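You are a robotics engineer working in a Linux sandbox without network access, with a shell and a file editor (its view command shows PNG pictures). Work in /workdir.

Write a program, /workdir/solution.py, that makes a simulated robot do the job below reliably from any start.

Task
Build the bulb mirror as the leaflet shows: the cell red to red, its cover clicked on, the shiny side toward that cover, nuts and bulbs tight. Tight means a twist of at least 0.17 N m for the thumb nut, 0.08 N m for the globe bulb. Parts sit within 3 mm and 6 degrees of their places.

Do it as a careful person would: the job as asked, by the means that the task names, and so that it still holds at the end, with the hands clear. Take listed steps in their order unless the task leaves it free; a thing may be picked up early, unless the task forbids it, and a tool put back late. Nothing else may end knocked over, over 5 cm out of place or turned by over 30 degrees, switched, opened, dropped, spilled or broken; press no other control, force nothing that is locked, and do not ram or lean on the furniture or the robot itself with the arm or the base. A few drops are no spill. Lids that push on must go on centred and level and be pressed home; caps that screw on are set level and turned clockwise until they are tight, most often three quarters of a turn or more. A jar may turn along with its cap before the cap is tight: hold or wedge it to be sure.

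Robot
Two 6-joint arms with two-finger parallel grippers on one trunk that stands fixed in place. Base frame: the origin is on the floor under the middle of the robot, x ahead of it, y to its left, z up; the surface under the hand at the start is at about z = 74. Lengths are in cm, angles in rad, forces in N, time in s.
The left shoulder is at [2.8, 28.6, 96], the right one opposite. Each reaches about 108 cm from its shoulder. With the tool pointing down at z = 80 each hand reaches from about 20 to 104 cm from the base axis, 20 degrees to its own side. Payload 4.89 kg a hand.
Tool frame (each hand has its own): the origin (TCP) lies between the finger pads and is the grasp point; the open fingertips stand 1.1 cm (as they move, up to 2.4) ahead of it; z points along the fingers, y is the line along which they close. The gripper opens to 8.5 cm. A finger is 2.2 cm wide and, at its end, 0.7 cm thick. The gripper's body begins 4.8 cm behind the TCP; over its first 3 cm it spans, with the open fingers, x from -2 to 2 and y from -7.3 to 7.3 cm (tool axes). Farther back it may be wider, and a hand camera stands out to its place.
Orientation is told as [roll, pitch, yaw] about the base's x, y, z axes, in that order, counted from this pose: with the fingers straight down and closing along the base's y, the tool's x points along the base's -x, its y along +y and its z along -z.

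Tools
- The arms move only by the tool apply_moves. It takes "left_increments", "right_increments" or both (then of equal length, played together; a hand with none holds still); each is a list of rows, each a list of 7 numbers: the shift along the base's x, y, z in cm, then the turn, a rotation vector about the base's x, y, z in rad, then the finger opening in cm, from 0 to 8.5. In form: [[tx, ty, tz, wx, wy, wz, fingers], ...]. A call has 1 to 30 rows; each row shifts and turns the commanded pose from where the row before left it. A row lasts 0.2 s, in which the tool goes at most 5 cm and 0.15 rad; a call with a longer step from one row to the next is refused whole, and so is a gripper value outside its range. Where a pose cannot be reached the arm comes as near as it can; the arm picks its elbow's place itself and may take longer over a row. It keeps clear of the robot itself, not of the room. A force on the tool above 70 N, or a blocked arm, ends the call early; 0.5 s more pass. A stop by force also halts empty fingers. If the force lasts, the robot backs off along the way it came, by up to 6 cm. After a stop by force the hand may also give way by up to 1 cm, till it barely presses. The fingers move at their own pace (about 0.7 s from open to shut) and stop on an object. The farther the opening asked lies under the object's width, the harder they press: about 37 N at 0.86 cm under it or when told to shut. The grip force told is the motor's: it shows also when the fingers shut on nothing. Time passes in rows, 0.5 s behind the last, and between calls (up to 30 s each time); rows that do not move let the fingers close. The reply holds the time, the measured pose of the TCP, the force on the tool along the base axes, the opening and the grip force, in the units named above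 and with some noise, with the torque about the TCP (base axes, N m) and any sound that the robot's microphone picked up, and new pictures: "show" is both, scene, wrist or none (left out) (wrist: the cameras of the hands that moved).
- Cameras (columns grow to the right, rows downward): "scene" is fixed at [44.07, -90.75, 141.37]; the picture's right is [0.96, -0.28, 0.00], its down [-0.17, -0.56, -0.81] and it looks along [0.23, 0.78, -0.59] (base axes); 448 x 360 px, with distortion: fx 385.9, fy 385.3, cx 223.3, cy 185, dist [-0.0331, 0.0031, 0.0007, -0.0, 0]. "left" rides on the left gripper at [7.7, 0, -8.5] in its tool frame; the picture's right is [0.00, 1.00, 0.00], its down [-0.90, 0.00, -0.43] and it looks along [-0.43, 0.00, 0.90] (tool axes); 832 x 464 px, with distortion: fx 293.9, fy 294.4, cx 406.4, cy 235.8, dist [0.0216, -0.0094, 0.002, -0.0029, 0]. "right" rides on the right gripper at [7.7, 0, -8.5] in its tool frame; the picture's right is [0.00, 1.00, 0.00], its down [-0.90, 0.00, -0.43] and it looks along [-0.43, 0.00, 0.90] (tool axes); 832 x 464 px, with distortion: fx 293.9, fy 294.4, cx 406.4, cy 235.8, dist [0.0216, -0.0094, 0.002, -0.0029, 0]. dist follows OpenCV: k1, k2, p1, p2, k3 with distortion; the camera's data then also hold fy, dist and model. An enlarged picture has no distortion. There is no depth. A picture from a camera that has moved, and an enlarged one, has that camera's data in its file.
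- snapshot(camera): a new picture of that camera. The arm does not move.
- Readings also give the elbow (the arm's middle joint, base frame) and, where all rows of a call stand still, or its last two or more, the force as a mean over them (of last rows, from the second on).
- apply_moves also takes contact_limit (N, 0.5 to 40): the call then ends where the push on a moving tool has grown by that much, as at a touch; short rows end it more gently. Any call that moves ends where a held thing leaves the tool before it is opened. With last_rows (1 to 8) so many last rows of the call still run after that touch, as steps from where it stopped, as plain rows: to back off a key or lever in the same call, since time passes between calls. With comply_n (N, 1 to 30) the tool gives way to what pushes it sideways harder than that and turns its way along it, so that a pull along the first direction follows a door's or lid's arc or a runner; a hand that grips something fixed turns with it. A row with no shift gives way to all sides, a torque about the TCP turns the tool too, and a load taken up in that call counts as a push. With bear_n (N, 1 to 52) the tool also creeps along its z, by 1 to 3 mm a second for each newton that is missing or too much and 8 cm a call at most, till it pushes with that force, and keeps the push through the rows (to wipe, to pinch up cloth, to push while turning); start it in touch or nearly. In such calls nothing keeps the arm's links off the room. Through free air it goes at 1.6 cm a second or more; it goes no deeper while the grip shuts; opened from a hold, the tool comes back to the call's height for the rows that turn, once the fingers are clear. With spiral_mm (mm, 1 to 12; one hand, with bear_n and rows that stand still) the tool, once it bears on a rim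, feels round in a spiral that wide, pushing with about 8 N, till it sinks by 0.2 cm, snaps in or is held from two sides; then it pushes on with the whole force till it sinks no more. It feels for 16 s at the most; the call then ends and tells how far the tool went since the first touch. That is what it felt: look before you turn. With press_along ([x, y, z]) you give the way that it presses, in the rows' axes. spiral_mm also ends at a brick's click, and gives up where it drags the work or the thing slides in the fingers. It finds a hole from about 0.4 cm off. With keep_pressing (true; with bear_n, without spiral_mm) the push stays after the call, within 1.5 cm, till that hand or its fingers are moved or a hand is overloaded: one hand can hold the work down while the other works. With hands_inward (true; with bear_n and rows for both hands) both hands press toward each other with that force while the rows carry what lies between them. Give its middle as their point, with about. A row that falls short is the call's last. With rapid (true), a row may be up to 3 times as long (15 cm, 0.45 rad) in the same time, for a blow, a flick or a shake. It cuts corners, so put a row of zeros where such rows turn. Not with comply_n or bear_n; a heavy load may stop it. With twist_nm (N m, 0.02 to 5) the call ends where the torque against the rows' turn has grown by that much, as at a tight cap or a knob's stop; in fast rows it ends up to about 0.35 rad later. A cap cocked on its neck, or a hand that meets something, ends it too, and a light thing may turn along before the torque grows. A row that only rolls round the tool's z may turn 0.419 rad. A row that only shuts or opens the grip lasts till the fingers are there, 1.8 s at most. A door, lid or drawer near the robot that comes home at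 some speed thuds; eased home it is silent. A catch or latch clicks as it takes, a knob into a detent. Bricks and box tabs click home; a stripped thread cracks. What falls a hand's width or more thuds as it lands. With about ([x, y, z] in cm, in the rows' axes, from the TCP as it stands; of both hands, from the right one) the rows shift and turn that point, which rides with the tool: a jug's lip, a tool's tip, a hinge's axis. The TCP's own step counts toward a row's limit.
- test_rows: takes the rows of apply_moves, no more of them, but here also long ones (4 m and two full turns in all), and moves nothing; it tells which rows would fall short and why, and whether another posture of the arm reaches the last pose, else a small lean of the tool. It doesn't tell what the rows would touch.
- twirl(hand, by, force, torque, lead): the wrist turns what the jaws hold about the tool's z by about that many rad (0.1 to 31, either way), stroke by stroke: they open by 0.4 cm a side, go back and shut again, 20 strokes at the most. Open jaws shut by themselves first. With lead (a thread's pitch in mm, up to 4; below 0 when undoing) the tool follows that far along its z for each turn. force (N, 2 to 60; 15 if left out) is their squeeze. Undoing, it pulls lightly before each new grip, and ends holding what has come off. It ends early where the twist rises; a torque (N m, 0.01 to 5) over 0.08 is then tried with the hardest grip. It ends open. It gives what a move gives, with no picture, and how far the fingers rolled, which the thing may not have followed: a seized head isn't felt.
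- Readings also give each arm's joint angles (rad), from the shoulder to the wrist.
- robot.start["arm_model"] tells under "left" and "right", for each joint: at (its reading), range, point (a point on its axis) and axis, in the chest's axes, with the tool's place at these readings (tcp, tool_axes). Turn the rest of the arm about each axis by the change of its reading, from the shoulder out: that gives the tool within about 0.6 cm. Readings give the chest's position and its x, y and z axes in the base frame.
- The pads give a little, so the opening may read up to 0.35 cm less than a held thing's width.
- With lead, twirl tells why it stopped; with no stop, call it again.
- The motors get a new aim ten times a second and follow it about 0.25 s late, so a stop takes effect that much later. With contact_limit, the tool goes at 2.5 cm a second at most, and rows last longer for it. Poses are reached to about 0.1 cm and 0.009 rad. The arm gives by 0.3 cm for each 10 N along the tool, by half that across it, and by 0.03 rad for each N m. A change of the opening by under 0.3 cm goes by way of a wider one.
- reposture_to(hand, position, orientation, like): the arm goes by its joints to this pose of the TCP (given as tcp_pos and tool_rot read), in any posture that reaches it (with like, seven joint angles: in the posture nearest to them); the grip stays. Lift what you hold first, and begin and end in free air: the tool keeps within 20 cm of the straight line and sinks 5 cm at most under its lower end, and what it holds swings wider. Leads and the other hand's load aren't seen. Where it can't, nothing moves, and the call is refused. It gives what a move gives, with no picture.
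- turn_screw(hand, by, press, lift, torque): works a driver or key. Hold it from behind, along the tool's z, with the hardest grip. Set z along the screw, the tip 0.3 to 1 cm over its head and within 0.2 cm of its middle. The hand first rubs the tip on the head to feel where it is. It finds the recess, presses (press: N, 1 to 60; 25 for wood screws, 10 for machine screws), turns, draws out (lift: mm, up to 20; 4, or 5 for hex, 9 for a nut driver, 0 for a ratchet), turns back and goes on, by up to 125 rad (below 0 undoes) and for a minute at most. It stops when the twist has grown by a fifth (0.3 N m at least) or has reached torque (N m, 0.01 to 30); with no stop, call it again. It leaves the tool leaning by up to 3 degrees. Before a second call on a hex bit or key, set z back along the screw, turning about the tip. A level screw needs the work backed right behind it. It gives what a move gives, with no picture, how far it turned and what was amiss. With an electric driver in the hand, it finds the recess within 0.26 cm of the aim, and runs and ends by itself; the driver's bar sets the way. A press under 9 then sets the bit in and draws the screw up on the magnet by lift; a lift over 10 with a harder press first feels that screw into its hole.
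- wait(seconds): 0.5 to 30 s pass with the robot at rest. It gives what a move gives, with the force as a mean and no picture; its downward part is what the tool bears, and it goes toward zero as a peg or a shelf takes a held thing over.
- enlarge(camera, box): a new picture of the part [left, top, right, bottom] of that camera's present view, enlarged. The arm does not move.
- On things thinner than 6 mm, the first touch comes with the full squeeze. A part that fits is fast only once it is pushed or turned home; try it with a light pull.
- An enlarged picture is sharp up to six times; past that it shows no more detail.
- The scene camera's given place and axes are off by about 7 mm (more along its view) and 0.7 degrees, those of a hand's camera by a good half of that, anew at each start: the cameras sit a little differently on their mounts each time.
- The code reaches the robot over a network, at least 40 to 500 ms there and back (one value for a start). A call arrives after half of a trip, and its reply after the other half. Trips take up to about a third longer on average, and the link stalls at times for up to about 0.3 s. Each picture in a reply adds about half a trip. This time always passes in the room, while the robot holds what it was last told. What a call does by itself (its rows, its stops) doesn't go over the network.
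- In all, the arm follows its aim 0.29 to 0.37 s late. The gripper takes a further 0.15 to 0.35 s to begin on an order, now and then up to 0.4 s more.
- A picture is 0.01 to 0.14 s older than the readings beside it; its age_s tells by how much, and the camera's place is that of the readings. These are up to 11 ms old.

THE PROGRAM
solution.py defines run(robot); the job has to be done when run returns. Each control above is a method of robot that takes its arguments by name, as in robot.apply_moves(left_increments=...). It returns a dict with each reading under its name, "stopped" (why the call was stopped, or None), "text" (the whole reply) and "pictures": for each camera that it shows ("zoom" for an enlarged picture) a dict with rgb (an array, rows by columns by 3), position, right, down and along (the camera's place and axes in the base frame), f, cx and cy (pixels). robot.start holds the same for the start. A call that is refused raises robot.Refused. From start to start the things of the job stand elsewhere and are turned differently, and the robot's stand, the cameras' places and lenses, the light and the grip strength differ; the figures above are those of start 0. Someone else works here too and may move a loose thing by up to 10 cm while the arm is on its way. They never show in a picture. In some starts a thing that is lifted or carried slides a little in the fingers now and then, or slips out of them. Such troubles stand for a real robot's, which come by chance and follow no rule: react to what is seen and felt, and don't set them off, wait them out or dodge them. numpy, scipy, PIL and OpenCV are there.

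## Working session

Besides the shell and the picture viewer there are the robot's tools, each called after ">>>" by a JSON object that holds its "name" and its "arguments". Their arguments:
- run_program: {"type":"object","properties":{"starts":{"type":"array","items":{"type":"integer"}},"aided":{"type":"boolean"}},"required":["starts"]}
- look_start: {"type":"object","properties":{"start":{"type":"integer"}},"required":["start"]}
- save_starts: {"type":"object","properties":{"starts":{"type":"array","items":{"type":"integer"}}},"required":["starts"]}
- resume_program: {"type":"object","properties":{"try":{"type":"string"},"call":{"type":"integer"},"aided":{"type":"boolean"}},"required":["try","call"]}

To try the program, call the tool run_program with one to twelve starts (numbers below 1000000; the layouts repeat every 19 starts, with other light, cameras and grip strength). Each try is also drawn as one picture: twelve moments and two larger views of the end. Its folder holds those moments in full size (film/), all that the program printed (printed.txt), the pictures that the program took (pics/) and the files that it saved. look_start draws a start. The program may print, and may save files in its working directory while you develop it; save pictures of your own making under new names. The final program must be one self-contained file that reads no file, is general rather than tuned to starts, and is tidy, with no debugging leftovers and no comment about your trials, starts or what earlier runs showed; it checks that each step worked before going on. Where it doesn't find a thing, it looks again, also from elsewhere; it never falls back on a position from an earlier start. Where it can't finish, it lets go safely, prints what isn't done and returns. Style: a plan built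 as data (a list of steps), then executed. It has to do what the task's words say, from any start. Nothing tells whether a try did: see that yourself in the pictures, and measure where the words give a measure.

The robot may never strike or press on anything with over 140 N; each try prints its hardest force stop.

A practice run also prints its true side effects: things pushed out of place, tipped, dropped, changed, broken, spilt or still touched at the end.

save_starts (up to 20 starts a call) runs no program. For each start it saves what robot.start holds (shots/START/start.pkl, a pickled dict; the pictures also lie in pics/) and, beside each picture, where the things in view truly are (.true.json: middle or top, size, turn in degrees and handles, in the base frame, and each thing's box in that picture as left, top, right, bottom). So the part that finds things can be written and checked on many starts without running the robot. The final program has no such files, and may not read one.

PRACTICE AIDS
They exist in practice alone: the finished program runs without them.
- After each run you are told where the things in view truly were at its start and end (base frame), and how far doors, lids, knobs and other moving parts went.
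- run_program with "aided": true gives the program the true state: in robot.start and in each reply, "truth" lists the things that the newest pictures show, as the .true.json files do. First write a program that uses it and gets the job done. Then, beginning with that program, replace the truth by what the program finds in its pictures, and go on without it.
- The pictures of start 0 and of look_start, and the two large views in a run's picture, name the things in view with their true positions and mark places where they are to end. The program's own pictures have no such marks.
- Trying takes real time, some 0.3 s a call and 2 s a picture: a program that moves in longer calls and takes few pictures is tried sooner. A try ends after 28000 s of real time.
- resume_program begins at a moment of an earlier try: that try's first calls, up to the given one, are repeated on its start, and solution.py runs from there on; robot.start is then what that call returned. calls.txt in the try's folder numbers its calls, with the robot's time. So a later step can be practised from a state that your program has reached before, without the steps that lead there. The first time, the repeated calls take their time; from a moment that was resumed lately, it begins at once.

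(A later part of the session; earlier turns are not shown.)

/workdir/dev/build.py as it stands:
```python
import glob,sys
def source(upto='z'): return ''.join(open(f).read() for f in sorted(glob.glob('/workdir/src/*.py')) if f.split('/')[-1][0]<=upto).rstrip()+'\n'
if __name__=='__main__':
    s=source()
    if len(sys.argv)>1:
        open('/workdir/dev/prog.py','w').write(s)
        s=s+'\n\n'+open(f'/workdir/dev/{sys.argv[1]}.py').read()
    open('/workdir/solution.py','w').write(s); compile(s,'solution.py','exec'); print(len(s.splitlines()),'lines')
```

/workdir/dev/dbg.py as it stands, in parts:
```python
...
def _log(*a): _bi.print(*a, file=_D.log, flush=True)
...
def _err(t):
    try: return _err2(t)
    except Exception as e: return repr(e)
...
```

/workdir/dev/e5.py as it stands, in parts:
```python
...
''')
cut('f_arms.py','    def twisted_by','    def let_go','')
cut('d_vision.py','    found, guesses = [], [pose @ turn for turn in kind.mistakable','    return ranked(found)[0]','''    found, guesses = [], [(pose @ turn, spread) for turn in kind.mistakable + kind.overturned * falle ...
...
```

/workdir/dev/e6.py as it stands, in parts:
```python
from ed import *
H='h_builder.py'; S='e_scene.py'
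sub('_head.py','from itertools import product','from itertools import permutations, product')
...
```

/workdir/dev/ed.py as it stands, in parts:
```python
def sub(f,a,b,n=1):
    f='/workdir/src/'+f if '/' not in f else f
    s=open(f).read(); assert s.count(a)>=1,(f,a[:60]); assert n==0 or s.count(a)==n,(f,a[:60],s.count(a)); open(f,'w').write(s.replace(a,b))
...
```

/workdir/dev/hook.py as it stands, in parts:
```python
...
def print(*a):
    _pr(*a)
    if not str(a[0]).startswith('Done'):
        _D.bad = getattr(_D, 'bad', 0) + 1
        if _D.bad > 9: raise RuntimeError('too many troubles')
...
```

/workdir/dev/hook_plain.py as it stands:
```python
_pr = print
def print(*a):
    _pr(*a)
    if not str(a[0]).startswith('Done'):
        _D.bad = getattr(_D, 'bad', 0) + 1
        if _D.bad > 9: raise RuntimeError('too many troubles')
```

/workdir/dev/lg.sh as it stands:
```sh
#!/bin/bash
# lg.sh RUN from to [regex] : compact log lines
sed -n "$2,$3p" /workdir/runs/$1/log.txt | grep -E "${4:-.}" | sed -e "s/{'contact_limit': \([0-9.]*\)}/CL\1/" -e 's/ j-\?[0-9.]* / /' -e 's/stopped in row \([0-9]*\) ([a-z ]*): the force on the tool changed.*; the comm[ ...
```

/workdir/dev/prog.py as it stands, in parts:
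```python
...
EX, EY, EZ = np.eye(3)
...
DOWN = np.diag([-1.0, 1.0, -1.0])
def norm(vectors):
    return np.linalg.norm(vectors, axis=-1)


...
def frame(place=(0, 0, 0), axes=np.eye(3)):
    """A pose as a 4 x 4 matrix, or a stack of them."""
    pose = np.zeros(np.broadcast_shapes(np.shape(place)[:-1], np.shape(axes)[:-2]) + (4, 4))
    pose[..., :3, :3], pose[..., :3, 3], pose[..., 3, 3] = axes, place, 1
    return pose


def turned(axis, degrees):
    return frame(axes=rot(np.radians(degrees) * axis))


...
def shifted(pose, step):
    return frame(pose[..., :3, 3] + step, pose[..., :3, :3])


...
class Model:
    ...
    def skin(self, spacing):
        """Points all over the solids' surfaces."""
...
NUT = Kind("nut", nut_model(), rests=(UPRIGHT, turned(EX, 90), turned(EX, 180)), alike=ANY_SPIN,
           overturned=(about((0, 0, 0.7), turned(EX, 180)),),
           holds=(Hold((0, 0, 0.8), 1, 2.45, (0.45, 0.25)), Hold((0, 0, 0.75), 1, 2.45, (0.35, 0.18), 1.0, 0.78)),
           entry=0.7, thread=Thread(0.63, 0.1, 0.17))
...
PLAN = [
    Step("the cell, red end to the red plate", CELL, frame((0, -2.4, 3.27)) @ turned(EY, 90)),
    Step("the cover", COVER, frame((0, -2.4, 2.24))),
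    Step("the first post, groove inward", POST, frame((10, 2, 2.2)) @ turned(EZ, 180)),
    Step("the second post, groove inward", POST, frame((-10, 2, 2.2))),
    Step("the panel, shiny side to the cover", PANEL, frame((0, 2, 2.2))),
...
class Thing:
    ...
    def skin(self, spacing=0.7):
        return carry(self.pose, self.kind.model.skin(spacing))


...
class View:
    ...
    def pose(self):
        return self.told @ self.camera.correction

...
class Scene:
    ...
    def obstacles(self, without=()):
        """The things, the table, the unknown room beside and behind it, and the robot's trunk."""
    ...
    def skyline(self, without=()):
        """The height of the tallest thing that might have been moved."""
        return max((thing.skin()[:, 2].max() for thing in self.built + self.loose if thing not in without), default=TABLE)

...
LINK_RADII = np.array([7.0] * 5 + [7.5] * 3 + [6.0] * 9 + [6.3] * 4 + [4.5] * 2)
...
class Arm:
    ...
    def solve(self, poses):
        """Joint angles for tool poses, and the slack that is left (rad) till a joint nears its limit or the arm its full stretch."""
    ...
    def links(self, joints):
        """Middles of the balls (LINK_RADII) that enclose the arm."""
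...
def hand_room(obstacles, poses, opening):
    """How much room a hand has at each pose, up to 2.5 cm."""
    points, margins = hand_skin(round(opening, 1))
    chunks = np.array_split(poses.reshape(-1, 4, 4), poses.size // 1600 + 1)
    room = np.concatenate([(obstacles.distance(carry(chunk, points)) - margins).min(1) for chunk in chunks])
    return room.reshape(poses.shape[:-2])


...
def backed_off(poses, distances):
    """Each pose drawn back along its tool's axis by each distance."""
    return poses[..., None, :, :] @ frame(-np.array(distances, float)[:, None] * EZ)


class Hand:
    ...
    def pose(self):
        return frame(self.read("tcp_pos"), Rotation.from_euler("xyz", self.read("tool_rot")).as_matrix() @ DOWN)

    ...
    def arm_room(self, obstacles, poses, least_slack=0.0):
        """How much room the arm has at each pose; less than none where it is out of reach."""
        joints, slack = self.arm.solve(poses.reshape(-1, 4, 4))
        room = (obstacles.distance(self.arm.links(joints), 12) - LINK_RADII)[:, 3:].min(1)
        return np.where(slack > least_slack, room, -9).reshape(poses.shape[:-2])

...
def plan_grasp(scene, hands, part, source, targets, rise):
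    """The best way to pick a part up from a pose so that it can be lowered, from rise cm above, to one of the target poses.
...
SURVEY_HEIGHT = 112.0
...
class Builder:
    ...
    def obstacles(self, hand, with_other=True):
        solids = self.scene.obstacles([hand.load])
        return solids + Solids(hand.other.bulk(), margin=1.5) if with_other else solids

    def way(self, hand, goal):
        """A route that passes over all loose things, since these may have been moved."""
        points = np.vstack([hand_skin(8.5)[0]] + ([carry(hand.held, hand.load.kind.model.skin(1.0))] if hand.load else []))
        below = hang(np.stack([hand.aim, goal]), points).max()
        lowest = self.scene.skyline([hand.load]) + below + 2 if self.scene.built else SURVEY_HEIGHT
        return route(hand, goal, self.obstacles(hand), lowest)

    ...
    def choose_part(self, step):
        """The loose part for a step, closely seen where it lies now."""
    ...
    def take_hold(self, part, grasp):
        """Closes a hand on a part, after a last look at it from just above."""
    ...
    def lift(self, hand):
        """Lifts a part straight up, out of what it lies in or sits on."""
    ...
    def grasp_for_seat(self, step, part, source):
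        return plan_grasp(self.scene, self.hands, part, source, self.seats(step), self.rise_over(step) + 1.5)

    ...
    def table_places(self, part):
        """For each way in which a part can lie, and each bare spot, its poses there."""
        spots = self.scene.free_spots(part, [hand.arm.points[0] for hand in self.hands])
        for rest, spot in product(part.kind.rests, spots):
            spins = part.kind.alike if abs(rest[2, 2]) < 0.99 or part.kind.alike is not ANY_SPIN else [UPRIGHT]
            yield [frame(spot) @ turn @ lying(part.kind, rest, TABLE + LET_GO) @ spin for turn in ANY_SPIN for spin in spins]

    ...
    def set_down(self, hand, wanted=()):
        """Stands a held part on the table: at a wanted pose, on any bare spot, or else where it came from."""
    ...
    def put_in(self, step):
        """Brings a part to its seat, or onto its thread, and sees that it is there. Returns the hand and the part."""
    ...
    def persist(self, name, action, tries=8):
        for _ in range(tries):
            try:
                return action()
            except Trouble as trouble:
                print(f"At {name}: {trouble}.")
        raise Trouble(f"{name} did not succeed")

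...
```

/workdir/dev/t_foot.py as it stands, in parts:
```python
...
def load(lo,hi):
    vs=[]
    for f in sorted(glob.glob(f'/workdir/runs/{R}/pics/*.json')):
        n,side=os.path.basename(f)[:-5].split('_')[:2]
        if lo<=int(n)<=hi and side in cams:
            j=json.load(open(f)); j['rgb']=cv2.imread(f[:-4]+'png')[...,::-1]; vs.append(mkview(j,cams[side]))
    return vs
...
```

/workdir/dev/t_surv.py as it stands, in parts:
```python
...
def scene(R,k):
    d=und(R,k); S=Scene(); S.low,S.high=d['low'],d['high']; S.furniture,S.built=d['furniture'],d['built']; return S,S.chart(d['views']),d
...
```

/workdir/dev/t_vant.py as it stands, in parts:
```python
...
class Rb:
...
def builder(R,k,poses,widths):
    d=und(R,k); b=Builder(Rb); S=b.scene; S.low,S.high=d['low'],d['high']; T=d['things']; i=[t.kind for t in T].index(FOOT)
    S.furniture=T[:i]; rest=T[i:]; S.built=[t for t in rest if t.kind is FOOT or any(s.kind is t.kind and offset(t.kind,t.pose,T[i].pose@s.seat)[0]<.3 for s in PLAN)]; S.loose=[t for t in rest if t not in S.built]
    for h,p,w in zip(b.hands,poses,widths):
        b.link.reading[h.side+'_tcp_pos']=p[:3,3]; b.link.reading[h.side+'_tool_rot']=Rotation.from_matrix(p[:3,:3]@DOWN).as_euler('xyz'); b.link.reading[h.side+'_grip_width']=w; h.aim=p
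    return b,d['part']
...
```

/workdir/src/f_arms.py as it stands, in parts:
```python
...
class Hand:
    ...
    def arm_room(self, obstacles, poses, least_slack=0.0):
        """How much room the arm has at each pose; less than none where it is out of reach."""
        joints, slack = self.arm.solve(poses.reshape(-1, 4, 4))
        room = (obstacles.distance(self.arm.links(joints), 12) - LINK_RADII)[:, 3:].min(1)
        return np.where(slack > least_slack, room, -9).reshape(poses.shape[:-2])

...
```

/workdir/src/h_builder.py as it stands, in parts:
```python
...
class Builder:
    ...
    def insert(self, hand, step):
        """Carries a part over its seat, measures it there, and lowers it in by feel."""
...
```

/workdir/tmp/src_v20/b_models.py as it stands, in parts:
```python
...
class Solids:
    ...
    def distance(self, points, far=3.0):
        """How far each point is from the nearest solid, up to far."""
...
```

```bash
cd /workdir/dev; export OMP_NUM_THREADS=1 OPENBLAS_NUM_THREADS=1; cat > t_w2.py <<'EOF'
from t_vant import *
R='024_start7'
Rb.start=pickle.load(open(f'/workdir/runs/{R}/dump/start.pkl','rb'))
b,part=builder(R,411,[frame((48,42,108),DOWN),frame((48,-42,108),DOWN)],[8.5,8.5]); step=PLAN[6]
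left,right=b.hands
for shift, heading in ((0, 0), (5, 35), (-5, -35), (9, 70), (0, -70)):
    print(shift,heading,np.array([hand.arm.solve(frame((x + shift, y, SURVEY_HEIGHT), (turned(EZ, heading * np.sign(y)) @ turned(EY, 5))[:3, :3] @ DOWN)[None])[1][0] for hand, x, y in ((left, 46, 44), (right, 46, -10), (left, 72, 44), (right, 72, -10),(right, 72, -44), (left, 72, 10), (right, 46, -44), (left, 46, 10))]))
g=b.grasp_for_seat(step,part,part.pose); h=g.hand; goal=part.pose@backed_off(g.tool,[6.])[0]; print(h.side,goal[:3,3],goal[:3,2])
for t in b.scene.things: print(t.kind.name,t.pose[:3,3],t.skin()[:,2].max().round(1))
O=b.obstacles(h); O2=b.obstacles(h,False)
P=shifted(goal,np.arange(0,22,2)[:,None]*EZ); print(h.arm.solve(P)[1].round(2),h.arm_room(O,P).round(1),h.arm_room(O2,P).round(1),hand_room(O,P,4).round(1),sep='\n')
print(b.way(h,goal) is not None, b.scene.skyline())
EOF
timeout 300 python t_w2.py; dev/lg.sh 024_start7 560 600 "r +[0-9]+r" 2>/dev/null | tail -3; cd ..; dev/lg.sh 024_start7 560 660 " r [0-9]+r"  | tail -3
```

```text
0 0 [0.65 0.65 0.65 0.45 0.65 0.45 0.65 0.65]
5 35 [0.65 0.65 0.58 0.2  0.58 0.2  0.65 0.65]
-5 -35 [0.65 0.65 0.65 0.65 0.65 0.65 0.65 0.65]
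9 70 [ 0.65  0.65  0.43 -0.05  0.43 -0.05  0.65  0.65]
0 -70 [0.65 0.65 0.65 0.48 0.65 0.48 0.65 0.65]
left [74.02 20.8  82.76] [-0.    0.01 -1.  ]
leaflet [85.87 12.98 74.  ] 100.5
bulb tray [ 68.57 -15.95  74.  ] 76.0
frame tray [70.12 42.66 74.  ] 77.5
foot [61.33 14.07 74.  ] 90.3
cover [ 52.67 -11.2   74.03] 76.6
panel [79.54 43.9  74.58] 85.6
post [73.04 35.87 74.49] 85.5
post [71.36 49.85 74.43] 85.4
light bar [73.99 57.73 73.95] 77.2
cell [61.86 -9.95 75.3 ] 76.2
bulb [ 76.19 -31.1   74.02] 78.4
bulb [79.29  7.66 73.95] 78.4
bulb [ 94.05 -18.17  73.93] 78.4
nut [ 61.08 -26.65  74.52] 75.9
nut [74.01 20.92 74.02] 75.3
[0.65 0.65 0.65 0.65 0.65 0.65 0.65 0.65 0.65 0.65 0.65]
[4.5 4.5 4.5 4.5 4.5 4.5 4.5 4.5 4.5 4.5 4.5]
[4.5 4.5 4.5 4.5 4.5 4.5 4.5 4.5 4.5 4.5 4.5]
[2.6 2.6 2.6 2.6 2.6 2.6 2.6 2.6 2.6 2.6 2.6]
True 90.30144332289808
192 t614 r 8r  [66.83,-9.82,112.06] e0.25/0.007 F[0.9,-0.3,0.0] M[-0.04,-0.02,0.0] w8.52/0.1 overview>travel>follow  
194 t618 r 10r  [66.99,-44.02,112.0] e0.02/0.005 F[0.2,-0.5,-0.2] M[-0.01,-0.01,-0.03] w8.52/0.0 overview>travel>follow  
198 t625 r 8r  [40.83,-44.12,112.13] e0.25/0.008 F[1.2,0.3,0.2] M[0.0,0.01,0.02] w8.52/0.1 overview>travel>follow  
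```

```bash
cd /workdir/dev; export OMP_NUM_THREADS=1 OPENBLAS_NUM_THREADS=1; sed -i 's/^g=b.grasp_for_seat(step,part,part.pose)/g=plan_grasp(b.scene,[right],part,part.pose,b.seats(step),b.rise_over(step)+1.5)/; /^for t in b.scene/d; /^for shift/d; /^    print(shift/d' t_w2.py; timeout 300 python t_w2.py
```

```text
right [73.33 19.61 82.62] [ 0.09  0.16 -0.98]
[ 0.41  0.39  0.36  0.34  0.3   0.27  0.22  0.16  0.1   0.01 -0.14]
[ 1.  1.  1.  1.  1.  1.  0.  1.  1.  1. -9.]
[ 1.  1.  1.  1.  1.  1.  0.  1.  1.  1. -9.]
[2.1 2.4 2.6 2.6 2.6 2.6 2.6 2.6 2.6 2.6 2.6]
False 90.30144332289808
```

```bash
cd /workdir/dev; export OMP_NUM_THREADS=1 OPENBLAS_NUM_THREADS=1; grep -n "^class Solids" -A62 ../src/b_models.py; cat >> t_w2.py <<'EOF'
L=h.arm.links(h.arm.solve(P)[0]); D=(O2.distance(L,12)-LINK_RADII); print(D[[0,5,6,7]].round(2)); print(L[6].round(0).tolist())
EOF
timeout 300 python t_w2.py | tail -12
```

```text
98:class Solids:
99-    """The solids of several models, each at its pose."""
100-
101-    def __init__(self, placed, margin=0.0):
102-        placed = list(placed)
103-        rows = np.vstack([np.zeros((0, 8))] + [model.solids for model, _ in placed])
104-        poses = np.array([pose for model, pose in placed for _ in model.solids]).reshape(-1, 4, 4)
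105-        self.kind, self.half, self.rounding = rows[:, 0], rows[:, 4:7] + margin, rows[:, 7]
106-        self.axes = poses[:, :3, :3]
107-        self.middle = (poses @ np.c_[rows[:, 1:4], np.ones(len(rows))][..., None])[:, :3, 0]
108-
109-    def __add__(self, other):
110-        both = Solids([])
111-        vars(both).update({name: np.concatenate([column, vars(other)[name]]) for name, column in vars(self).items()})
112-        return both
113-
114-    def distance(self, points, far=3.0):
115-        """How far each point is from the nearest solid, up to far."""
116-        flat = points.reshape(-1, 3)
117-        nearest = np.full(len(flat), far)
118-        extent = (np.abs(self.axes) @ self.half[..., None])[..., 0] + far
119-        near = ((self.middle + extent > flat.min(0)) & (self.middle - extent < flat.max(0))).all(1)
120-        for k in np.flatnonzero(near):
121-            close = np.flatnonzero((np.abs(flat - self.middle[k]) < extent[k]).all(1))
122-            local, half = np.abs((flat[close] - self.middle[k]) @ self.axes[k]), self.half[k]
123-            if self.kind[k] == BOX:
124-                over = local - half
125-            elif self.kind[k] == ROD:
126-                over = np.c_[norm(local[:, :2]) - half[0], local[:, 2] - half[2]]
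127-            else:
128-                over = norm(local)[:, None] - half[0]
129-            nearest[close] = np.minimum(nearest[close], norm(np.maximum(over, 0)) + np.minimum(over.max(1), 0))
130-        return nearest.reshape(points.shape[:-1])
131-
132-    def hides(self, points, eye, grow):
133-        """Which points are hidden from the eye by the solids, grown by a margin."""
134-        if not len(points) or not len(self.kind):
135-            return np.zeros(len(points), bool)
136-        way = points.mean(0) - eye
137-        along = np.clip((self.middle - eye) @ way / (way @ way), 0, 1)
138-        near = norm(eye + along[:, None] * way - self.middle) < norm(self.half) + norm(points - eye - way).max() + 1
139-        kind, axes = self.kind[near, None], self.axes[near]
140-        half = (self.half + grow - 0.42 * self.rounding[:, None] * (grow < 0))[near, None]
141-        start, ray = (points - self.middle[near, None]) @ axes, (eye - points) @ axes + 1e-9
142-        ends = (-half - start) / ray, (half - start) / ray
143-        enter, leave = np.minimum(*ends).max(2), np.maximum(*ends).min(2)
144-        across = np.where(kind[..., None] == ROD, [1, 1, 0], 1)
145-        start, ray = start * across, ray * across
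146-        length = (ray * ray).sum(2)
147-        closest = -(start * ray).sum(2) / length
148-        inside = closest ** 2 - ((start * start).sum(2) - half[..., 0] ** 2) / length
149-        chord = np.where(kind == BOX, np.inf, np.sqrt(np.maximum(inside, 0)))
150-        enter, leave = np.maximum(enter, closest - chord), np.minimum(leave, closest + chord)
151-        return ((leave > np.maximum(enter, 0)) & (enter < 1)).any(0)
152-
153-
154-def tip_reach(opening):
155-    """How far the fingertips stand ahead of the TCP."""
156-    return float(np.interp(opening, (2, 3.3, 5, 6, 8.5), (2.42, 2.33, 2.1, 1.9, 1.1)))
157-
158-
159-@lru_cache(maxsize=None)
160-def gripper_model(opening):
right [73.33 19.61 82.62] [ 0.09  0.16 -0.98]
[ 0.41  0.39  0.36  0.34  0.3   0.27  0.22  0.16  0.1   0.01 -0.14]
[ 1.  1.  1.  1.  1.  1.  0.  1.  1.  1. -9.]
[ 1.  1.  1.  1.  1.  1.  0.  1.  1.  1. -9.]
[2.1 2.4 2.6 2.6 2.6 2.6 2.6 2.6 2.6 2.6 2.6]
False 90.30144332289808
[[-10.  -11.   -6.    1.    5.    4.5   4.5   4.5   6.    6.    6.    6.    6.    6.    6.    6.    6.    5.7   5.7   5.7   5.7   7.5   7.5]
 [-10.  -11.   -6.    1.    5.    4.5   4.5   4.5   6.    6.    6.    6.    6.    6.    6.    6.    6.    5.7   5.7   5.7   5.7   7.5   7.5]
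 [-10.  -11.   -6.    0.    5.    4.5   4.5   4.5   6.    6.    6.    6.    6.    6.    6.    6.    6.    5.7   5.7   5.7   5.7   7.5   7.5]
 [-10.  -11.   -6.    1.    5.    4.5   4.5   4.5   6.    6.    6.    6.    6.    6.    6.    6.    6.    5.7   5.7   5.7   5.7   7.5   7.5]]
[[5.0, -26.0, 100.0], [11.0, -22.0, 104.0], [17.0, -18.0, 109.0], [24.0, -15.0, 113.0], [30.0, -11.0, 117.0], [29.0, -9.0, 117.0], [32.0, -15.0, 117.0], [36.0, -21.0, 117.0], [40.0, -19.0, 117.0], [44.0, -17.0, 117.0], [48.0, -14.0, 117.0], [51.0, -12.0, 117.0], [55.0, -10.0, 117.0], [59.0, -7.0, 117.0], [62.0, -5.0, 117.0], [66.0, -3.0, 117.0], [70.0, -0.0, 117.0], [66.0, 5.0, 117.0], [63.0, 10.0, 117.0], [67.0, 13.0, 117.0], [71.0, 16.0, 118.0], [72.0, 16.0, 114.0], [72.0, 17.0, 109.0]]
```

```bash
cd /workdir; export OMP_NUM_THREADS=1 OPENBLAS_NUM_THREADS=1; grep -n "distance(.*, [0-9]" src/*.py; grep -n "np.full\|np.zeros(.*int" src/*.py; cat > tmp/e.py <<'EOF'
import sys; sys.path.insert(0,'/workdir/dev')
from ed import *
sub('b_models.py','nearest = np.full(len(flat), far)','nearest = np.full(len(flat), far, float)')
sub('f_arms.py','- LINK_RADII)[:, 3:].min(1)','- LINK_RADII)[:, 4:].min(1) - 0.5')
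sub('h_builder.py','(9, 70), (0, -70)','(3, 70), (0, -70)')
EOF
python tmp/e.py; cd dev;  timeout 300 python t_w2.py | head -6
```

```text
src/e_scene.py:135:        room = self.solids([part]).distance(spots, 12) - 0.03 * norm(spots - part.middle)
src/f_arms.py:135:        room = (obstacles.distance(self.arm.links(joints), 12) - LINK_RADII)[:, 3:].min(1)
src/h_builder.py:285:        rise = next((rise for rise in np.arange(3, 18, 1.5) if others.distance(skin + rise * EZ).min() > 1.0), 18)
src/b_models.py:13:        self.edges = np.zeros((0, 13))  # point, direction, normals of the two faces, rounding
src/b_models.py:15:        self.spots = np.zeros((0, 6))  # point, normal (none: it shows from all sides)
src/b_models.py:24:        self.edges = np.vstack([self.edges, np.column_stack(columns + [np.full(len(points), rounding)])])
src/b_models.py:117:        nearest = np.full(len(flat), far)
src/b_models.py:135:            return np.zeros(len(points), bool)
src/d_vision.py:192:    width = np.concatenate([np.full(len(edges.miss), max(0.25 * reach, 0.8 * edges.pixel)) for edges in measured])
src/f_arms.py:21:        link, points, axes = frame(np.zeros((len(joints), 3))), [], []
src/g_planning.py:32:        needed = np.minimum.reduce([np.full(len(poses), clearance)] + [
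src/g_planning.py:78:    edges = Edges(points, out, outer, np.zeros(len(points)), outer, 0.04)
right [72.82 20.11 82.63] [ 0.15  0.1  -0.98]
[ 0.41  0.4   0.37  0.35  0.32  0.28  0.23  0.18  0.11  0.03 -0.1 ]
[ 4.  4.  4.  4.  4.  4.  4.  4.  4.  4. -9.]
[ 4.  4.  4.  4.  4.  4.  4.  4.  4.  4. -9.]
[2.6 2.6 2.6 2.6 2.6 2.6 2.6 2.6 2.6 2.6 2.6]
True 90.30144332289808
```

```bash
cd /workdir; cat > dev/hook_flip.py <<'EOF'
_START = int(_os.getcwd().split('start')[-1])
def _upset(s, step, rest, height):
    part = s.choose_part(step)
    for attempt in range(3):
        if (rest == 1 and abs(part.pose[2, 2]) < .3) or (rest == 2 and part.pose[2, 2] < -.9): return
        T = list(s.table_places(part)); n = len(T) // 3; g = None
        for targets in T[rest * n:(rest + 1) * n]:
            g = g or plan_grasp(s.scene, s.hands, part, part.pose, [shifted(t, height * EZ) for t in targets], 3.0)
        wanted = g
        for targets in T[:2 * n]:
            g = g or plan_grasp(s.scene, s.hands, part, part.pose, targets, 3.0)
        s.take_hold(part, g); s.lift(g.hand); s.set_down(g.hand, [shifted(g.target, 0 * EZ)]); part.awkward = 0; s.fallen.add(NUT)
        s.scene.tried.clear(); part = s.choose_part(step); _log('  UPSET', _err(part))
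def _fparts(s, atlas):
    _fp2(s, atlas)
    for p in s.scene.loose:
        if p.kind is NUT and any(norm(p.middle - q) < .7 for q in getattr(s, 'other_nut', [])): p.awkward = 1
def _perform(s, step):
    if step is PLAN[6]:
        first = s.choose_part(step); s.other_nut = [p.middle for p in s.scene.loose if p.kind is NUT and p is not first]
        for p in s.scene.loose:
            if p.kind is NUT and p is not first: p.awkward = 1
        s.persist('upset', lambda: _upset(s, step, 1, 0.2), 3)
        s.persist('upset', lambda: _upset(s, step, 2, 0.2), 3)
        def go():
            h, p = s.put_in(step); _bi.print('IN', _err(p))
        s.persist(step.name, go)
if _START in (7, 13, 20):
    _fp2 = Builder.find_parts; Builder.find_parts = _fparts; Builder.perform = _perform
EOF
cat dev/hook_plain.py dev/hook_flip.py > dev/hook.py; python dev/build.py dbg
```

```text
2303 lines
```

>>> {"name": "run_program", "arguments": {"starts": [45,47,48,49,50,51,7,20], "aided": true}}

```text
start 45: the program ran to its end; ended at 1402 s after 642 calls; force stops 0; side effects: none; picture: runs/025_start45/film.png
truly, at the start (base frame, cm): mirror foot middle [61.3, 14.1, 82.2], turned -58.0 degrees; grooved post middle [71.0, 49.8, 80.0], turned -173.0 degrees; grooved post middle [72.8, 35.9, 80.0], turned -173.0 degrees; mirror panel middle [79.2, 43.8, 79.9], turned -83.0 degrees; light bar middle [73.8, 57.6, 75.6], turned 180.0 degrees; battery cell middle [61.9, -10.0, 75.4], turned -90.0 degrees; battery cover middle [52.7, -11.3, 75.2], turned 65.0 degrees; thumb nut middle [81.6, 13.5, 74.6], turned 56.0 degrees; thumb nut middle [61.2, -26.6, 75.2], turned -149.0 degrees; globe bulb middle [94.0, -18.1, 76.2], turned 3.0 degrees; globe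 bulb middle [79.2, 7.7, 76.2], turned -61.0 degrees; globe bulb middle [76.0, -31.1, 76.2], turned -2.0 degrees; bulb tray middle [68.5, -16.0, 75.0], turned -90.0 degrees; frame tray middle [70.1, 42.6, 75.7], turned -83.0 degrees
truly, at the end (base frame, cm): mirror foot middle [61.4, 14.2, 82.2], turned -57.0 degrees; grooved post middle [57.8, 23.6, 81.7], turned -57.0 degrees; grooved post middle [68.3, 7.0, 81.7], turned 121.0 degrees; mirror panel middle [63.1, 15.3, 81.6], turned -58.0 degrees; light bar middle [63.0, 15.3, 88.8], turned 122.0 degrees; battery cell middle [59.3, 12.9, 77.3], turned -57.0 degrees; battery cover middle [59.3, 12.9, 77.5], turned 122.0 degrees; thumb nut middle [68.4, 6.8, 89.6], turned 8.0 degrees; thumb nut middle [57.7, 23.7, 89.6], turned -140.0 degrees; globe bulb middle [65.8, 10.9, 91.3], turned -19.0 degrees; globe bulb middle [63.0, 15.3, 91.3], turned -55.0 degrees; globe bulb middle [60.2, 19.7, 91.3], turned 90.0 degrees; frame tray middle [70.1, 42.6, 75.7], turned -83.0 degrees
calls 642 robot 1402s real 2556s cpu 282s built 12

start 47: the program ran to its end; ended at 1917 s after 660 calls; force stops 0; side effects: mi bulb2 is still touched; picture: runs/025_start47/film.png
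truly, at the start (base frame, cm): mirror foot middle [53.7, 3.3, 82.2], turned 159.0 degrees; grooved post middle [62.3, 44.5, 80.0], turned -180.0 degrees; grooved post middle [62.4, 30.5, 80.0], turned -180.0 degrees; mirror panel middle [69.8, 37.6, 79.9], turned -90.0 degrees; light bar middle [61.7, 17.3, 75.6], turned -167.0 degrees; battery cell middle [51.9, -15.0, 75.4], turned -90.0 degrees; battery cover middle [57.8, -23.4, 75.7], turned -30.0 degrees; thumb nut middle [71.2, 9.4, 74.6], turned 34.0 degrees; thumb nut middle [42.9, -22.0, 74.6], turned -151.0 degrees; globe bulb middle [76.1, -21.0, 76.2], turned -87.0 degrees; globe bulb middle [57.1, -30.6, 76.7], turned 23.0 degrees; globe bulb middle [58.6, -38.6, 76.2], turned 176.0 degrees; bulb tray middle [58.5, -21.0, 75.0], turned -90.0 degrees; frame tray middle [60.6, 37.5, 75.7], turned -90.0 degrees; mirror leaflet middle [86.3, 10.9, 87.3], turned -92.0 degrees
truly, at the end (base frame, cm): mirror foot middle [53.5, 3.2, 82.2], turned 159.0 degrees; grooved post middle [61.9, -2.2, 81.7], turned 156.0 degrees; grooved post middle [43.6, 4.9, 81.7], turned -20.0 degrees; mirror panel middle [52.8, 1.3, 81.6], turned 159.0 degrees; light bar middle [52.7, 1.3, 88.8], turned 159.0 degrees; battery cell middle [54.3, 5.4, 77.3], turned 159.0 degrees; battery cover middle [54.3, 5.4, 77.5], turned -21.0 degrees; thumb nut middle [62.1, -2.3, 89.6], turned 3.0 degrees; thumb nut middle [43.4, 4.9, 89.6], turned -171.0 degrees; globe bulb middle [74.9, -43.9, 76.2], turned -103.0 degrees; globe bulb middle [75.8, 28.1, 75.2], turned 120.0 degrees; globe bulb middle [59.0, -46.1, 79.2], turned -109.0 degrees; bulb tray middle [58.5, -21.0, 75.0], turned -90.0 degrees
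[492] The bulb cannot go in as it lies; it is set down elsewhere first.
[513] The bulb cannot go in as it lies; it is set down elsewhere first.
[537] The bulb cannot go in as it lies; it is set down elsewhere first.
[557] The bulb cannot go in as it lies; it is set down elsewhere first.
[568] At the middle bulb: the bulb does not stay in its seat.
[577] The bulb cannot go in as it lies; it is set down elsewhere first.
[597] The bulb cannot go in as it lies; it is set down elsewhere first.
[619] The bulb cannot go in as it lies; it is set down elsewhere first.
[640] The bulb cannot go in as it lies; it is set down elsewhere first.
[660] The bulb cannot go in as it lies; it is set down elsewhere first.
y", line 2065, in put_in
    elif hand or self.fetch(step, part):
                 ~~~~~~~~~~^^^^^^^^^^^^
  File "solution.py", line 1848, in fetch
    print(f"The {step.kind.name} cannot go in as it lies; it is set down elsewhere first.")
    ~~~~~^^^^^^^^^^^^^^^^^^^^^^^^^^^^^^^^^^^^^^^^^^^^^^^^^^^^^^^^^^^^^^^^^^^^^^^^^^^^^^^^^^
  File "<string>", line 6, in print
RuntimeError: too many troubles

calls 660 robot 1917s real 4269s cpu 1696s built 9

start 48: the program ran to its end; ended at 1660 s after 659 calls; force stops 0; side effects: none; picture: runs/025_start48/film.png
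truly, at the start (base frame, cm): mirror foot middle [55.3, 3.0, 82.2], turned -177.0 degrees; grooved post middle [60.9, 35.5, 80.0], turned -177.0 degrees; grooved post middle [61.6, 21.6, 80.0], turned -177.0 degrees; mirror panel middle [68.7, 28.9, 79.9], turned -87.0 degrees; light bar middle [48.5, 28.8, 76.6], turned 131.0 degrees; battery cell middle [51.9, -20.0, 75.4], turned -90.0 degrees; battery cover middle [60.4, -8.7, 75.2], turned -63.0 degrees; thumb nut middle [78.1, -28.3, 74.6], turned 168.0 degrees; thumb nut middle [43.3, -13.7, 74.6], turned -65.0 degrees; globe bulb middle [74.7, -20.0, 76.2], turned 108.0 degrees; globe bulb middle [52.2, -10.6, 76.2], turned 54.0 degrees; globe bulb middle [50.3, -38.9, 76.2], turned 98.0 degrees; frame tray middle [59.5, 28.4, 75.7], turned -87.0 degrees; mirror leaflet middle [84.6, 5.5, 87.3], turned -89.0 degrees; bulb tray middle [58.5, -26.0, 75.0], turned -90.0 degrees
truly, at the end (base frame, cm): mirror foot middle [55.2, 3.2, 82.2], turned -177.0 degrees; grooved post middle [65.1, 1.6, 81.7], turned -178.0 degrees; grooved post middle [45.6, 0.8, 81.7], turned 3.0 degrees; mirror panel middle [55.3, 1.2, 81.6], turned -177.0 degrees; light bar middle [55.4, 1.2, 88.8], turned -178.0 degrees; battery cell middle [55.1, 5.6, 77.4], turned -178.0 degrees; battery cover middle [55.1, 5.6, 77.5], turned 3.0 degrees; thumb nut middle [65.3, 1.6, 89.6], turned 176.0 degrees; thumb nut middle [45.3, 0.7, 89.6], turned -72.0 degrees; globe bulb middle [50.2, 1.0, 91.3], turned 143.0 degrees; globe bulb middle [55.4, 1.2, 91.3], turned 62.0 degrees; globe bulb middle [60.6, 1.4, 91.3], turned 149.0 degrees; frame tray middle [59.5, 28.4, 75.7], turned -87.0 degrees; bulb tray middle [58.6, -26.0, 75.0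], turned -90.0 degrees
calls 659 robot 1660s real 2872s cpu 335s built 12

start 49: the program ran to its end; ended at 1415 s after 654 calls; force stops 0; side effects: none; picture: runs/025_start49/film.png
truly, at the start (base frame, cm): mirror foot middle [56.2, 1.1, 82.2], turned -92.0 degrees; grooved post middle [52.6, 38.8, 80.0], turned -166.0 degrees; grooved post middle [56.1, 25.3, 80.0], turned -166.0 degrees; mirror panel middle [61.5, 33.9, 79.9], turned -76.0 degrees; light bar middle [43.6, 24.7, 76.7], turned -36.0 degrees; battery cell middle [47.0, -19.0, 75.4], turned -90.0 degrees; battery cover middle [53.5, -32.1, 75.7], turned 5.0 degrees; thumb nut middle [37.6, -13.6, 74.6], turned 153.0 degrees; thumb nut middle [42.9, -22.8, 75.2], turned -179.0 degrees; globe bulb middle [40.4, -7.1, 76.2], turned 134.0 degrees; globe bulb middle [66.1, 7.4, 76.2], turned 92.0 degrees; globe bulb middle [56.1, -26.9, 76.7], turned 156.0 degrees; bulb tray middle [53.7, -25.0, 75.0], turned -90.0 degrees; mirror leaflet middle [79.9, -6.4, 87.3], turned -89.0 degrees; frame tray middle [52.6, 31.6, 75.7], turned -76.0 degrees
truly, at the end (base frame, cm): mirror foot middle [56.1, 1.1, 82.2], turned -92.0 degrees; grooved post middle [58.5, 10.8, 81.7], turned -94.0 degrees; grooved post middle [57.7, -8.8, 81.7], turned 91.0 degrees; mirror panel middle [58.1, 1.0, 81.6], turned -92.0 degrees; light bar middle [58.1, 1.0, 88.8], turned -92.0 degrees; battery cell middle [53.7, 1.2, 77.3], turned -92.0 degrees; battery cover middle [53.7, 1.2, 77.5], turned 88.0 degrees; thumb nut middle [58.5, 11.0, 89.6], turned 153.0 degrees; thumb nut middle [57.7, -8.9, 89.6], turned -174.0 degrees; globe bulb middle [57.9, -4.2, 91.3], turned 170.0 degrees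; globe bulb middle [58.1, 1.0, 91.3], turned 94.0 degrees; globe bulb middle [58.3, 6.2, 91.3], turned -143.0 degrees; frame tray middle [52.6, 31.6, 75.7], turned -76.0 degrees; bulb tray middle [53.7, -25.0, 75.0], turned -90.0 degrees
calls 654 robot 1415s real 2611s cpu 301s built 12

start 50: the program ran to its end; ended at 1352 s after 628 calls; force stops 0; side effects: none; picture: runs/025_start50/film.png
truly, at the start (base frame, cm): mirror foot middle [51.1, -1.9, 82.2], turned 32.0 degrees; grooved post middle [57.0, 32.5, 80.0], turned 178.0 degrees; grooved post middle [56.5, 18.5, 80.0], turned 178.0 degrees; mirror panel middle [64.1, 25.2, 79.9], turned -92.0 degrees; light bar middle [48.5, 25.8, 76.9], turned -92.0 degrees; battery cell middle [46.9, -25.0, 75.4], turned -90.0 degrees; battery cover middle [42.0, -47.8, 75.2], turned -173.0 degrees; thumb nut middle [55.8, -47.4, 74.6], turned -88.0 degrees; thumb nut middle [38.2, -32.7, 74.6], turned 34.0 degrees; globe bulb middle [38.1, -25.1, 76.2], turned 77.0 degrees; globe bulb middle [63.9, -33.2, 76.7], turned 144.0 degrees; globe bulb middle [54.1, -29.8, 76.7], turned 146.0 degrees; frame tray middle [54.9, 25.5, 75.7], turned -92.0 degrees; mirror leaflet middle [80.9, -11.3, 87.3], turned -101.0 degrees; bulb tray middle [53.5, -31.0, 75.0], turned -90.0 degrees
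truly, at the end (base frame, cm): mirror foot middle [51.2, -1.9, 82.2], turned 32.0 degrees; grooved post middle [41.8, -5.4, 81.7], turned 32.0 degrees; grooved post middle [58.4, 5.0, 81.7], turned -148.0 degrees; mirror panel middle [50.1, -0.2, 81.6], turned 32.0 degrees; light bar middle [50.1, -0.2, 88.8], turned -148.0 degrees; battery cell middle [52.4, -3.9, 77.3], turned 32.0 degrees; battery cover middle [52.4, -3.9, 77.5], turned -148.0 degrees; thumb nut middle [41.6, -5.5, 89.6], turned -64.0 degrees; thumb nut middle [58.6, 5.1, 89.6], turned 38.0 degrees; globe bulb middle [50.1, -0.2, 91.3], turned 116.0 degrees; globe bulb middle [45.7, -3.0, 91.3], turned 180.0 degrees; globe bulb middle [54.5, 2.5, 91.3], turned -175.0 degrees; bulb tray middle [53.5, -31.0, 75.0], turned -90.0 degrees; frame tray middle [54.9, 25.5, 75.7], turned -92.0 degrees
calls 628 robot 1351s real 2551s cpu 293s built 12

start 51: the program ran to its end; ended at 1652 s after 688 calls; force stops 0; side effects: none; picture: runs/025_start51/film.png
truly, at the start (base frame, cm): mirror foot middle [65.3, 11.1, 82.2], turned 86.0 degrees; grooved post middle [60.7, 49.1, 80.0], turned -174.0 degrees; grooved post middle [62.0, 35.2, 80.0], turned -174.0 degrees; mirror panel middle [68.7, 42.8, 79.9], turned -84.0 degrees; light bar middle [52.2, 20.0, 76.1], turned -100.0 degrees; battery cell middle [52.1, -9.4, 75.4], turned -88.0 degrees; battery cover middle [54.8, -37.3, 75.2], turned 169.0 degrees; thumb nut middle [49.7, 0.9, 74.6], turned -9.0 degrees; thumb nut middle [80.9, -29.4, 74.6], turned -132.0 degrees; globe bulb middle [43.3, -23.9, 76.2], turned -171.0 degrees; globe bulb middle [52.3, -17.4, 76.7], turned 84.0 degrees; globe bulb middle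 [47.7, -6.6, 75.8], turned -83.0 degrees; mirror leaflet middle [85.8, 8.4, 87.3], turned -91.0 degrees; frame tray middle [59.5, 42.0, 75.7], turned -84.0 degrees; bulb tray middle [59.0, -15.1, 75.0], turned -88.0 degrees
truly, at the end (base frame, cm): mirror foot middle [65.3, 11.3, 82.2], turned 85.0 degrees; grooved post middle [62.5, 1.8, 81.7], turned 85.0 degrees; grooved post middle [64.3, 21.2, 81.7], turned -95.0 degrees; mirror panel middle [63.4, 11.5, 81.6], turned 85.0 degrees; light bar middle [63.4, 11.5, 88.8], turned -95.0 degrees; battery cover middle [67.7, 11.1, 77.5], turned -95.0 degrees; thumb nut middle [62.4, 1.5, 89.6], turned -17.0 degrees; thumb nut middle [64.3, 21.5, 89.6], turned -123.0 degrees; globe bulb middle [62.9, 6.4, 91.3], turned -112.0 degrees; globe bulb middle [63.9, 16.7, 91.3], turned 128.0 degrees; globe bulb middle [63.4, 11.5, 91.3], turned -35.0 degrees; frame tray middle [59.5, 42.0, 75.7], turned -84.0 degrees; bulb tray middle [59.0, -15.2, 75.0], turned -88.0 degrees
[254] At the first nut: the nut is not in the fingers any more.
[255] At the first nut: the right arm was stopped on its way.
calls 688 robot 1652s real 2918s cpu 389s built 12

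start 7: the program ran to its end; ended at 683 s after 206 calls; force stops 0; side effects: none; picture: runs/025_start7/film.png
truly, at the start (base frame, cm): mirror foot middle [61.3, 14.1, 82.2], turned -58.0 degrees; grooved post middle [71.0, 49.8, 80.0], turned -173.0 degrees; grooved post middle [72.8, 35.9, 80.0], turned -173.0 degrees; mirror panel middle [79.2, 43.8, 79.9], turned -83.0 degrees; light bar middle [73.8, 57.6, 75.6], turned 180.0 degrees; battery cell middle [61.9, -10.0, 75.4], turned -90.0 degrees; battery cover middle [52.7, -11.3, 75.2], turned 65.0 degrees; thumb nut middle [81.6, 13.5, 74.6], turned 56.0 degrees; thumb nut middle [61.2, -26.6, 75.2], turned -149.0 degrees; globe bulb middle [94.0, -18.1, 76.2], turned 3.0 degrees; globe bulb middle [79.2, 7.7, 76.2], turned -61.0 degrees; globe bulb middle [76.0, -31.1, 76.2], turned -2.0 degrees; bulb tray middle [68.5, -16.0, 75.0], turned -90.0 degrees; frame tray middle [70.1, 42.6, 75.7], turned -83.0 degrees
truly, at the end (base frame, cm): mirror foot middle [61.3, 14.1, 82.2], turned -58.0 degrees; grooved post middle [71.0, 49.8, 80.0], turned -173.0 degrees; grooved post middle [72.8, 35.9, 80.0], turned -173.0 degrees; mirror panel middle [79.2, 43.8, 79.9], turned -83.0 degrees; light bar middle [73.8, 57.6, 75.6], turned 180.0 degrees; battery cell middle [61.9, -10.0, 75.4], turned -90.0 degrees; battery cover middle [52.7, -11.3, 75.2], turned 65.0 degrees; thumb nut middle [68.4, 6.7, 90.2], turned -12.0 degrees; thumb nut middle [61.2, -26.6, 75.2], turned -149.0 degrees; globe bulb middle [94.0, -18.1, 76.2], turned 3.0 degrees; globe bulb middle [79.2, 7.7, 76.2], turned -61.0 degrees; globe bulb middle [76.0, -31.1, 76.2], turned -2.0 degrees; frame tray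 middle [70.1, 42.6, 75.7], turned -83.0 degrees
[161] The nut cannot go in as it lies; it is set down elsewhere first.
IN at [68.34  6.77 90.24] yaw -57.8 tilt 0.9 TRUE d[ 0.06 -0.07 -0.04] yaw -12.0 tilt 0
calls 206 robot 683s real 1257s cpu 259s built 1

start 20: the program ran to its end; ended at 505 s after 193 calls; force stops 0; side effects: none; picture: runs/025_start20/film.png
truly, at the start (base frame, cm): mirror foot middle [64.8, 2.1, 82.2], turned -154.0 degrees; grooved post middle [71.8, 34.3, 80.0], turned -177.0 degrees; grooved post middle [72.5, 20.3, 80.0], turned -177.0 degrees; mirror panel middle [79.5, 27.6, 79.9], turned -87.0 degrees; light bar middle [59.8, 27.1, 76.7], turned -63.0 degrees; battery cell middle [63.2, -18.2, 75.4], turned -85.0 degrees; battery cover middle [52.6, -22.0, 75.2], turned 111.0 degrees; thumb nut middle [53.6, -36.5, 74.6], turned -124.0 degrees; thumb nut middle [60.4, -26.6, 75.1], turned -99.0 degrees; globe bulb middle [59.7, -36.4, 77.1], turned -20.0 degrees; globe bulb middle [75.2, -13.6, 76.7], turned -4.0 degrees; globe bulb middle [81.6, 0.1, 76.2], turned -92.0 degrees; frame tray middle [70.3, 27.2, 75.7], turned -87.0 degrees; bulb tray middle [70.3, -23.6, 75.0], turned -85.0 degrees; mirror leaflet middle [95.8, -2.2, 87.3], turned -87.0 degrees
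truly, at the end (base frame, cm): mirror foot middle [64.9, 2.1, 82.2], turned -154.0 degrees; grooved post middle [71.8, 34.3, 80.0], turned -177.0 degrees; grooved post middle [72.5, 20.3, 80.0], turned -177.0 degrees; mirror panel middle [79.5, 27.6, 79.9], turned -87.0 degrees; light bar middle [59.8, 27.1, 76.7], turned -63.0 degrees; battery cell middle [63.2, -18.2, 75.4], turned -85.0 degrees; battery cover middle [52.6, -22.0, 75.2], turned 111.0 degrees; thumb nut middle [53.6, -36.5, 74.6], turned -124.0 degrees; thumb nut middle [56.8, -4.1, 90.2], turned -94.0 degrees; globe bulb middle [59.7, -36.4, 77.1], turned -20.0 degrees; globe bulb middle [75.2, -13.6, 76.7], turned -4.0 degrees; globe bulb middle [81.6, 0.1, 76.2], turned -92.0 degrees; frame tray middle [70.3, 27.2, 75.7], turned -87.0 degrees; bulb tray middle [70.3, -23.6, 75.0], turned -85.0 degrees
IN at [56.78 -4.11 90.27] yaw -94.1 tilt 0.8 TRUE d[ 0.02  0.01 -0.07] yaw -94.0 tilt 0
calls 193 robot 505s real 992s cpu 168s built 1
```

```bash
cd /workdir; for s in 7 20; do echo == $s; grep -nE "UPSET|###" runs/025_start$s/log.txt | grep -v Done | cut -c1-130; done; echo == 47; grep -nE "GRASP.* bulb|###" runs/025_start47/log.txt | cut -c1-110 | head -60
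```

```text
== 7
254:  UPSET at [74.53 21.2  75.14] yaw -134.2 tilt 90.0 TRUE d[-0.03  0.    0.06] yaw -134.0 tilt 90
411:  UPSET at [74.11 21.01 75.19] yaw -91.5 tilt 90.2 TRUE d[-0.01 -0.01  0.01] yaw -90.0 tilt 90
504:  UPSET at [74.08 21.04 75.19] yaw -89.8 tilt 90.0 TRUE d[ 0.02 -0.04  0.01] yaw -89.0 tilt 90
598:  UPSET at [74.15 20.81 75.18] yaw -90.2 tilt 90.9 TRUE d[ 0.05 -0.01  0.02] yaw -90.0 tilt 90
684:### The nut cannot go in as it lies; it is set down elsewhere first.
== 20
253:  UPSET at [ 68.26 -47.95  75.14] yaw -105.4 tilt 90.7 TRUE d[0.04 0.05 0.06] yaw -105.0 tilt 90
411:  UPSET at [ 68.18 -47.97  75.14] yaw -104.8 tilt 89.9 TRUE d[0.02 0.07 0.06] yaw -105.0 tilt 90
506:  UPSET at [ 68.16 -48.01  75.12] yaw -105.2 tilt 90.0 TRUE d[0.04 0.01 0.08] yaw -105.0 tilt 90
601:  UPSET at [ 68.23 -48.08  75.11] yaw -104.4 tilt 89.7 TRUE d[-0.03 -0.02  0.09] yaw -105.0 tilt 90
== 47
144:### Done: the cell, red end to the red plate.
197:### Done: the cover.
248:### Done: the first post, groove inward.
297:### Done: the second post, groove inward.
353:### Done: the panel, shiny side to the cover.
409:### Done: the light bar.
565:### Done: the first nut.
712:### Done: the second nut.
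717:  GRASP198 bulb right cost 0.15 hold0 open 4.3 lean 0.01/0.00
766:  GRASP211 bulb None
767:  GRASP212 bulb right cost 0.26 hold0 open 4.3 lean 0.00/0.00
768:  GRASP213 bulb None
769:  GRASP214 bulb right cost 0.26 hold0 open 4.3 lean 0.00/0.00
770:  GRASP215 bulb None
771:  GRASP216 bulb right cost 0.26 hold0 open 4.3 lean 0.00/0.00
772:  GRASP217 bulb None
773:  GRASP218 bulb right cost 2.02 hold0 open 4.3 lean 1.05/0.26
774:  GRASP219 bulb None
775:  GRASP220 bulb right cost 2.03 hold0 open 4.3 lean 1.05/0.26
776:  GRASP221 bulb None
777:  GRASP222 bulb right cost 2.04 hold0 open 4.3 lean 1.05/0.26
778:  GRASP223 bulb None
779:  GRASP224 bulb right cost 2.05 hold0 open 4.3 lean 1.05/0.26
780:  GRASP225 bulb None
781:  GRASP226 bulb right cost 2.05 hold0 open 4.3 lean 1.05/0.26
782:  GRASP227 bulb None
783:  GRASP228 bulb right cost 2.06 hold0 open 4.3 lean 1.05/0.26
784:  GRASP229 bulb None
785:  GRASP230 bulb right cost 2.07 hold0 open 4.3 lean 1.05/0.26
786:  GRASP231 bulb None
787:  GRASP232 bulb right cost 2.07 hold0 open 4.3 lean 1.05/0.26
788:  GRASP233 bulb None
789:  GRASP234 bulb right cost 2.02 hold0 open 4.3 lean 1.05/0.26
790:  GRASP235 bulb None
791:  GRASP236 bulb right cost 2.03 hold0 open 4.3 lean 1.05/0.26
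792:  GRASP237 bulb None
793:  GRASP238 bulb right cost 2.05 hold0 open 4.3 lean 1.05/0.26
794:  GRASP239 bulb None
795:  GRASP240 bulb right cost 2.07 hold0 open 4.3 lean 1.05/0.26
796:  GRASP241 bulb None
806:### The bulb cannot go in as it lies; it is set down elsewhere first.
827:  GRASP248 bulb None
828:  GRASP249 bulb right cost 0.07 hold0 open 4.3 lean 0.02/0.00
829:  GRASP250 bulb None
830:  GRASP251 bulb right cost 0.07 hold0 open 4.3 lean 0.02/0.00
831:  GRASP252 bulb None
832:  GRASP253 bulb right cost 0.07 hold0 open 4.3 lean 0.02/0.00
833:  GRASP254 bulb None
834:  GRASP255 bulb right cost 1.81 hold0 open 4.3 lean 1.06/0.26
835:  GRASP256 bulb None
836:  GRASP257 bulb right cost 1.83 hold0 open 4.3 lean 1.06/0.26
837:  GRASP258 bulb None
838:  GRASP259 bulb right cost 1.83 hold0 open 4.3 lean 1.06/0.26
839:  GRASP260 bulb None
840:  GRASP261 bulb right cost 1.84 hold0 open 4.3 lean 1.06/0.26
841:  GRASP262 bulb None
842:  GRASP263 bulb right cost 1.85 hold0 open 4.3 lean 1.06/0.26
843:  GRASP264 bulb None
844:  GRASP265 bulb right cost 1.85 hold0 open 4.3 lean 1.06/0.26
845:  GRASP266 bulb None
```

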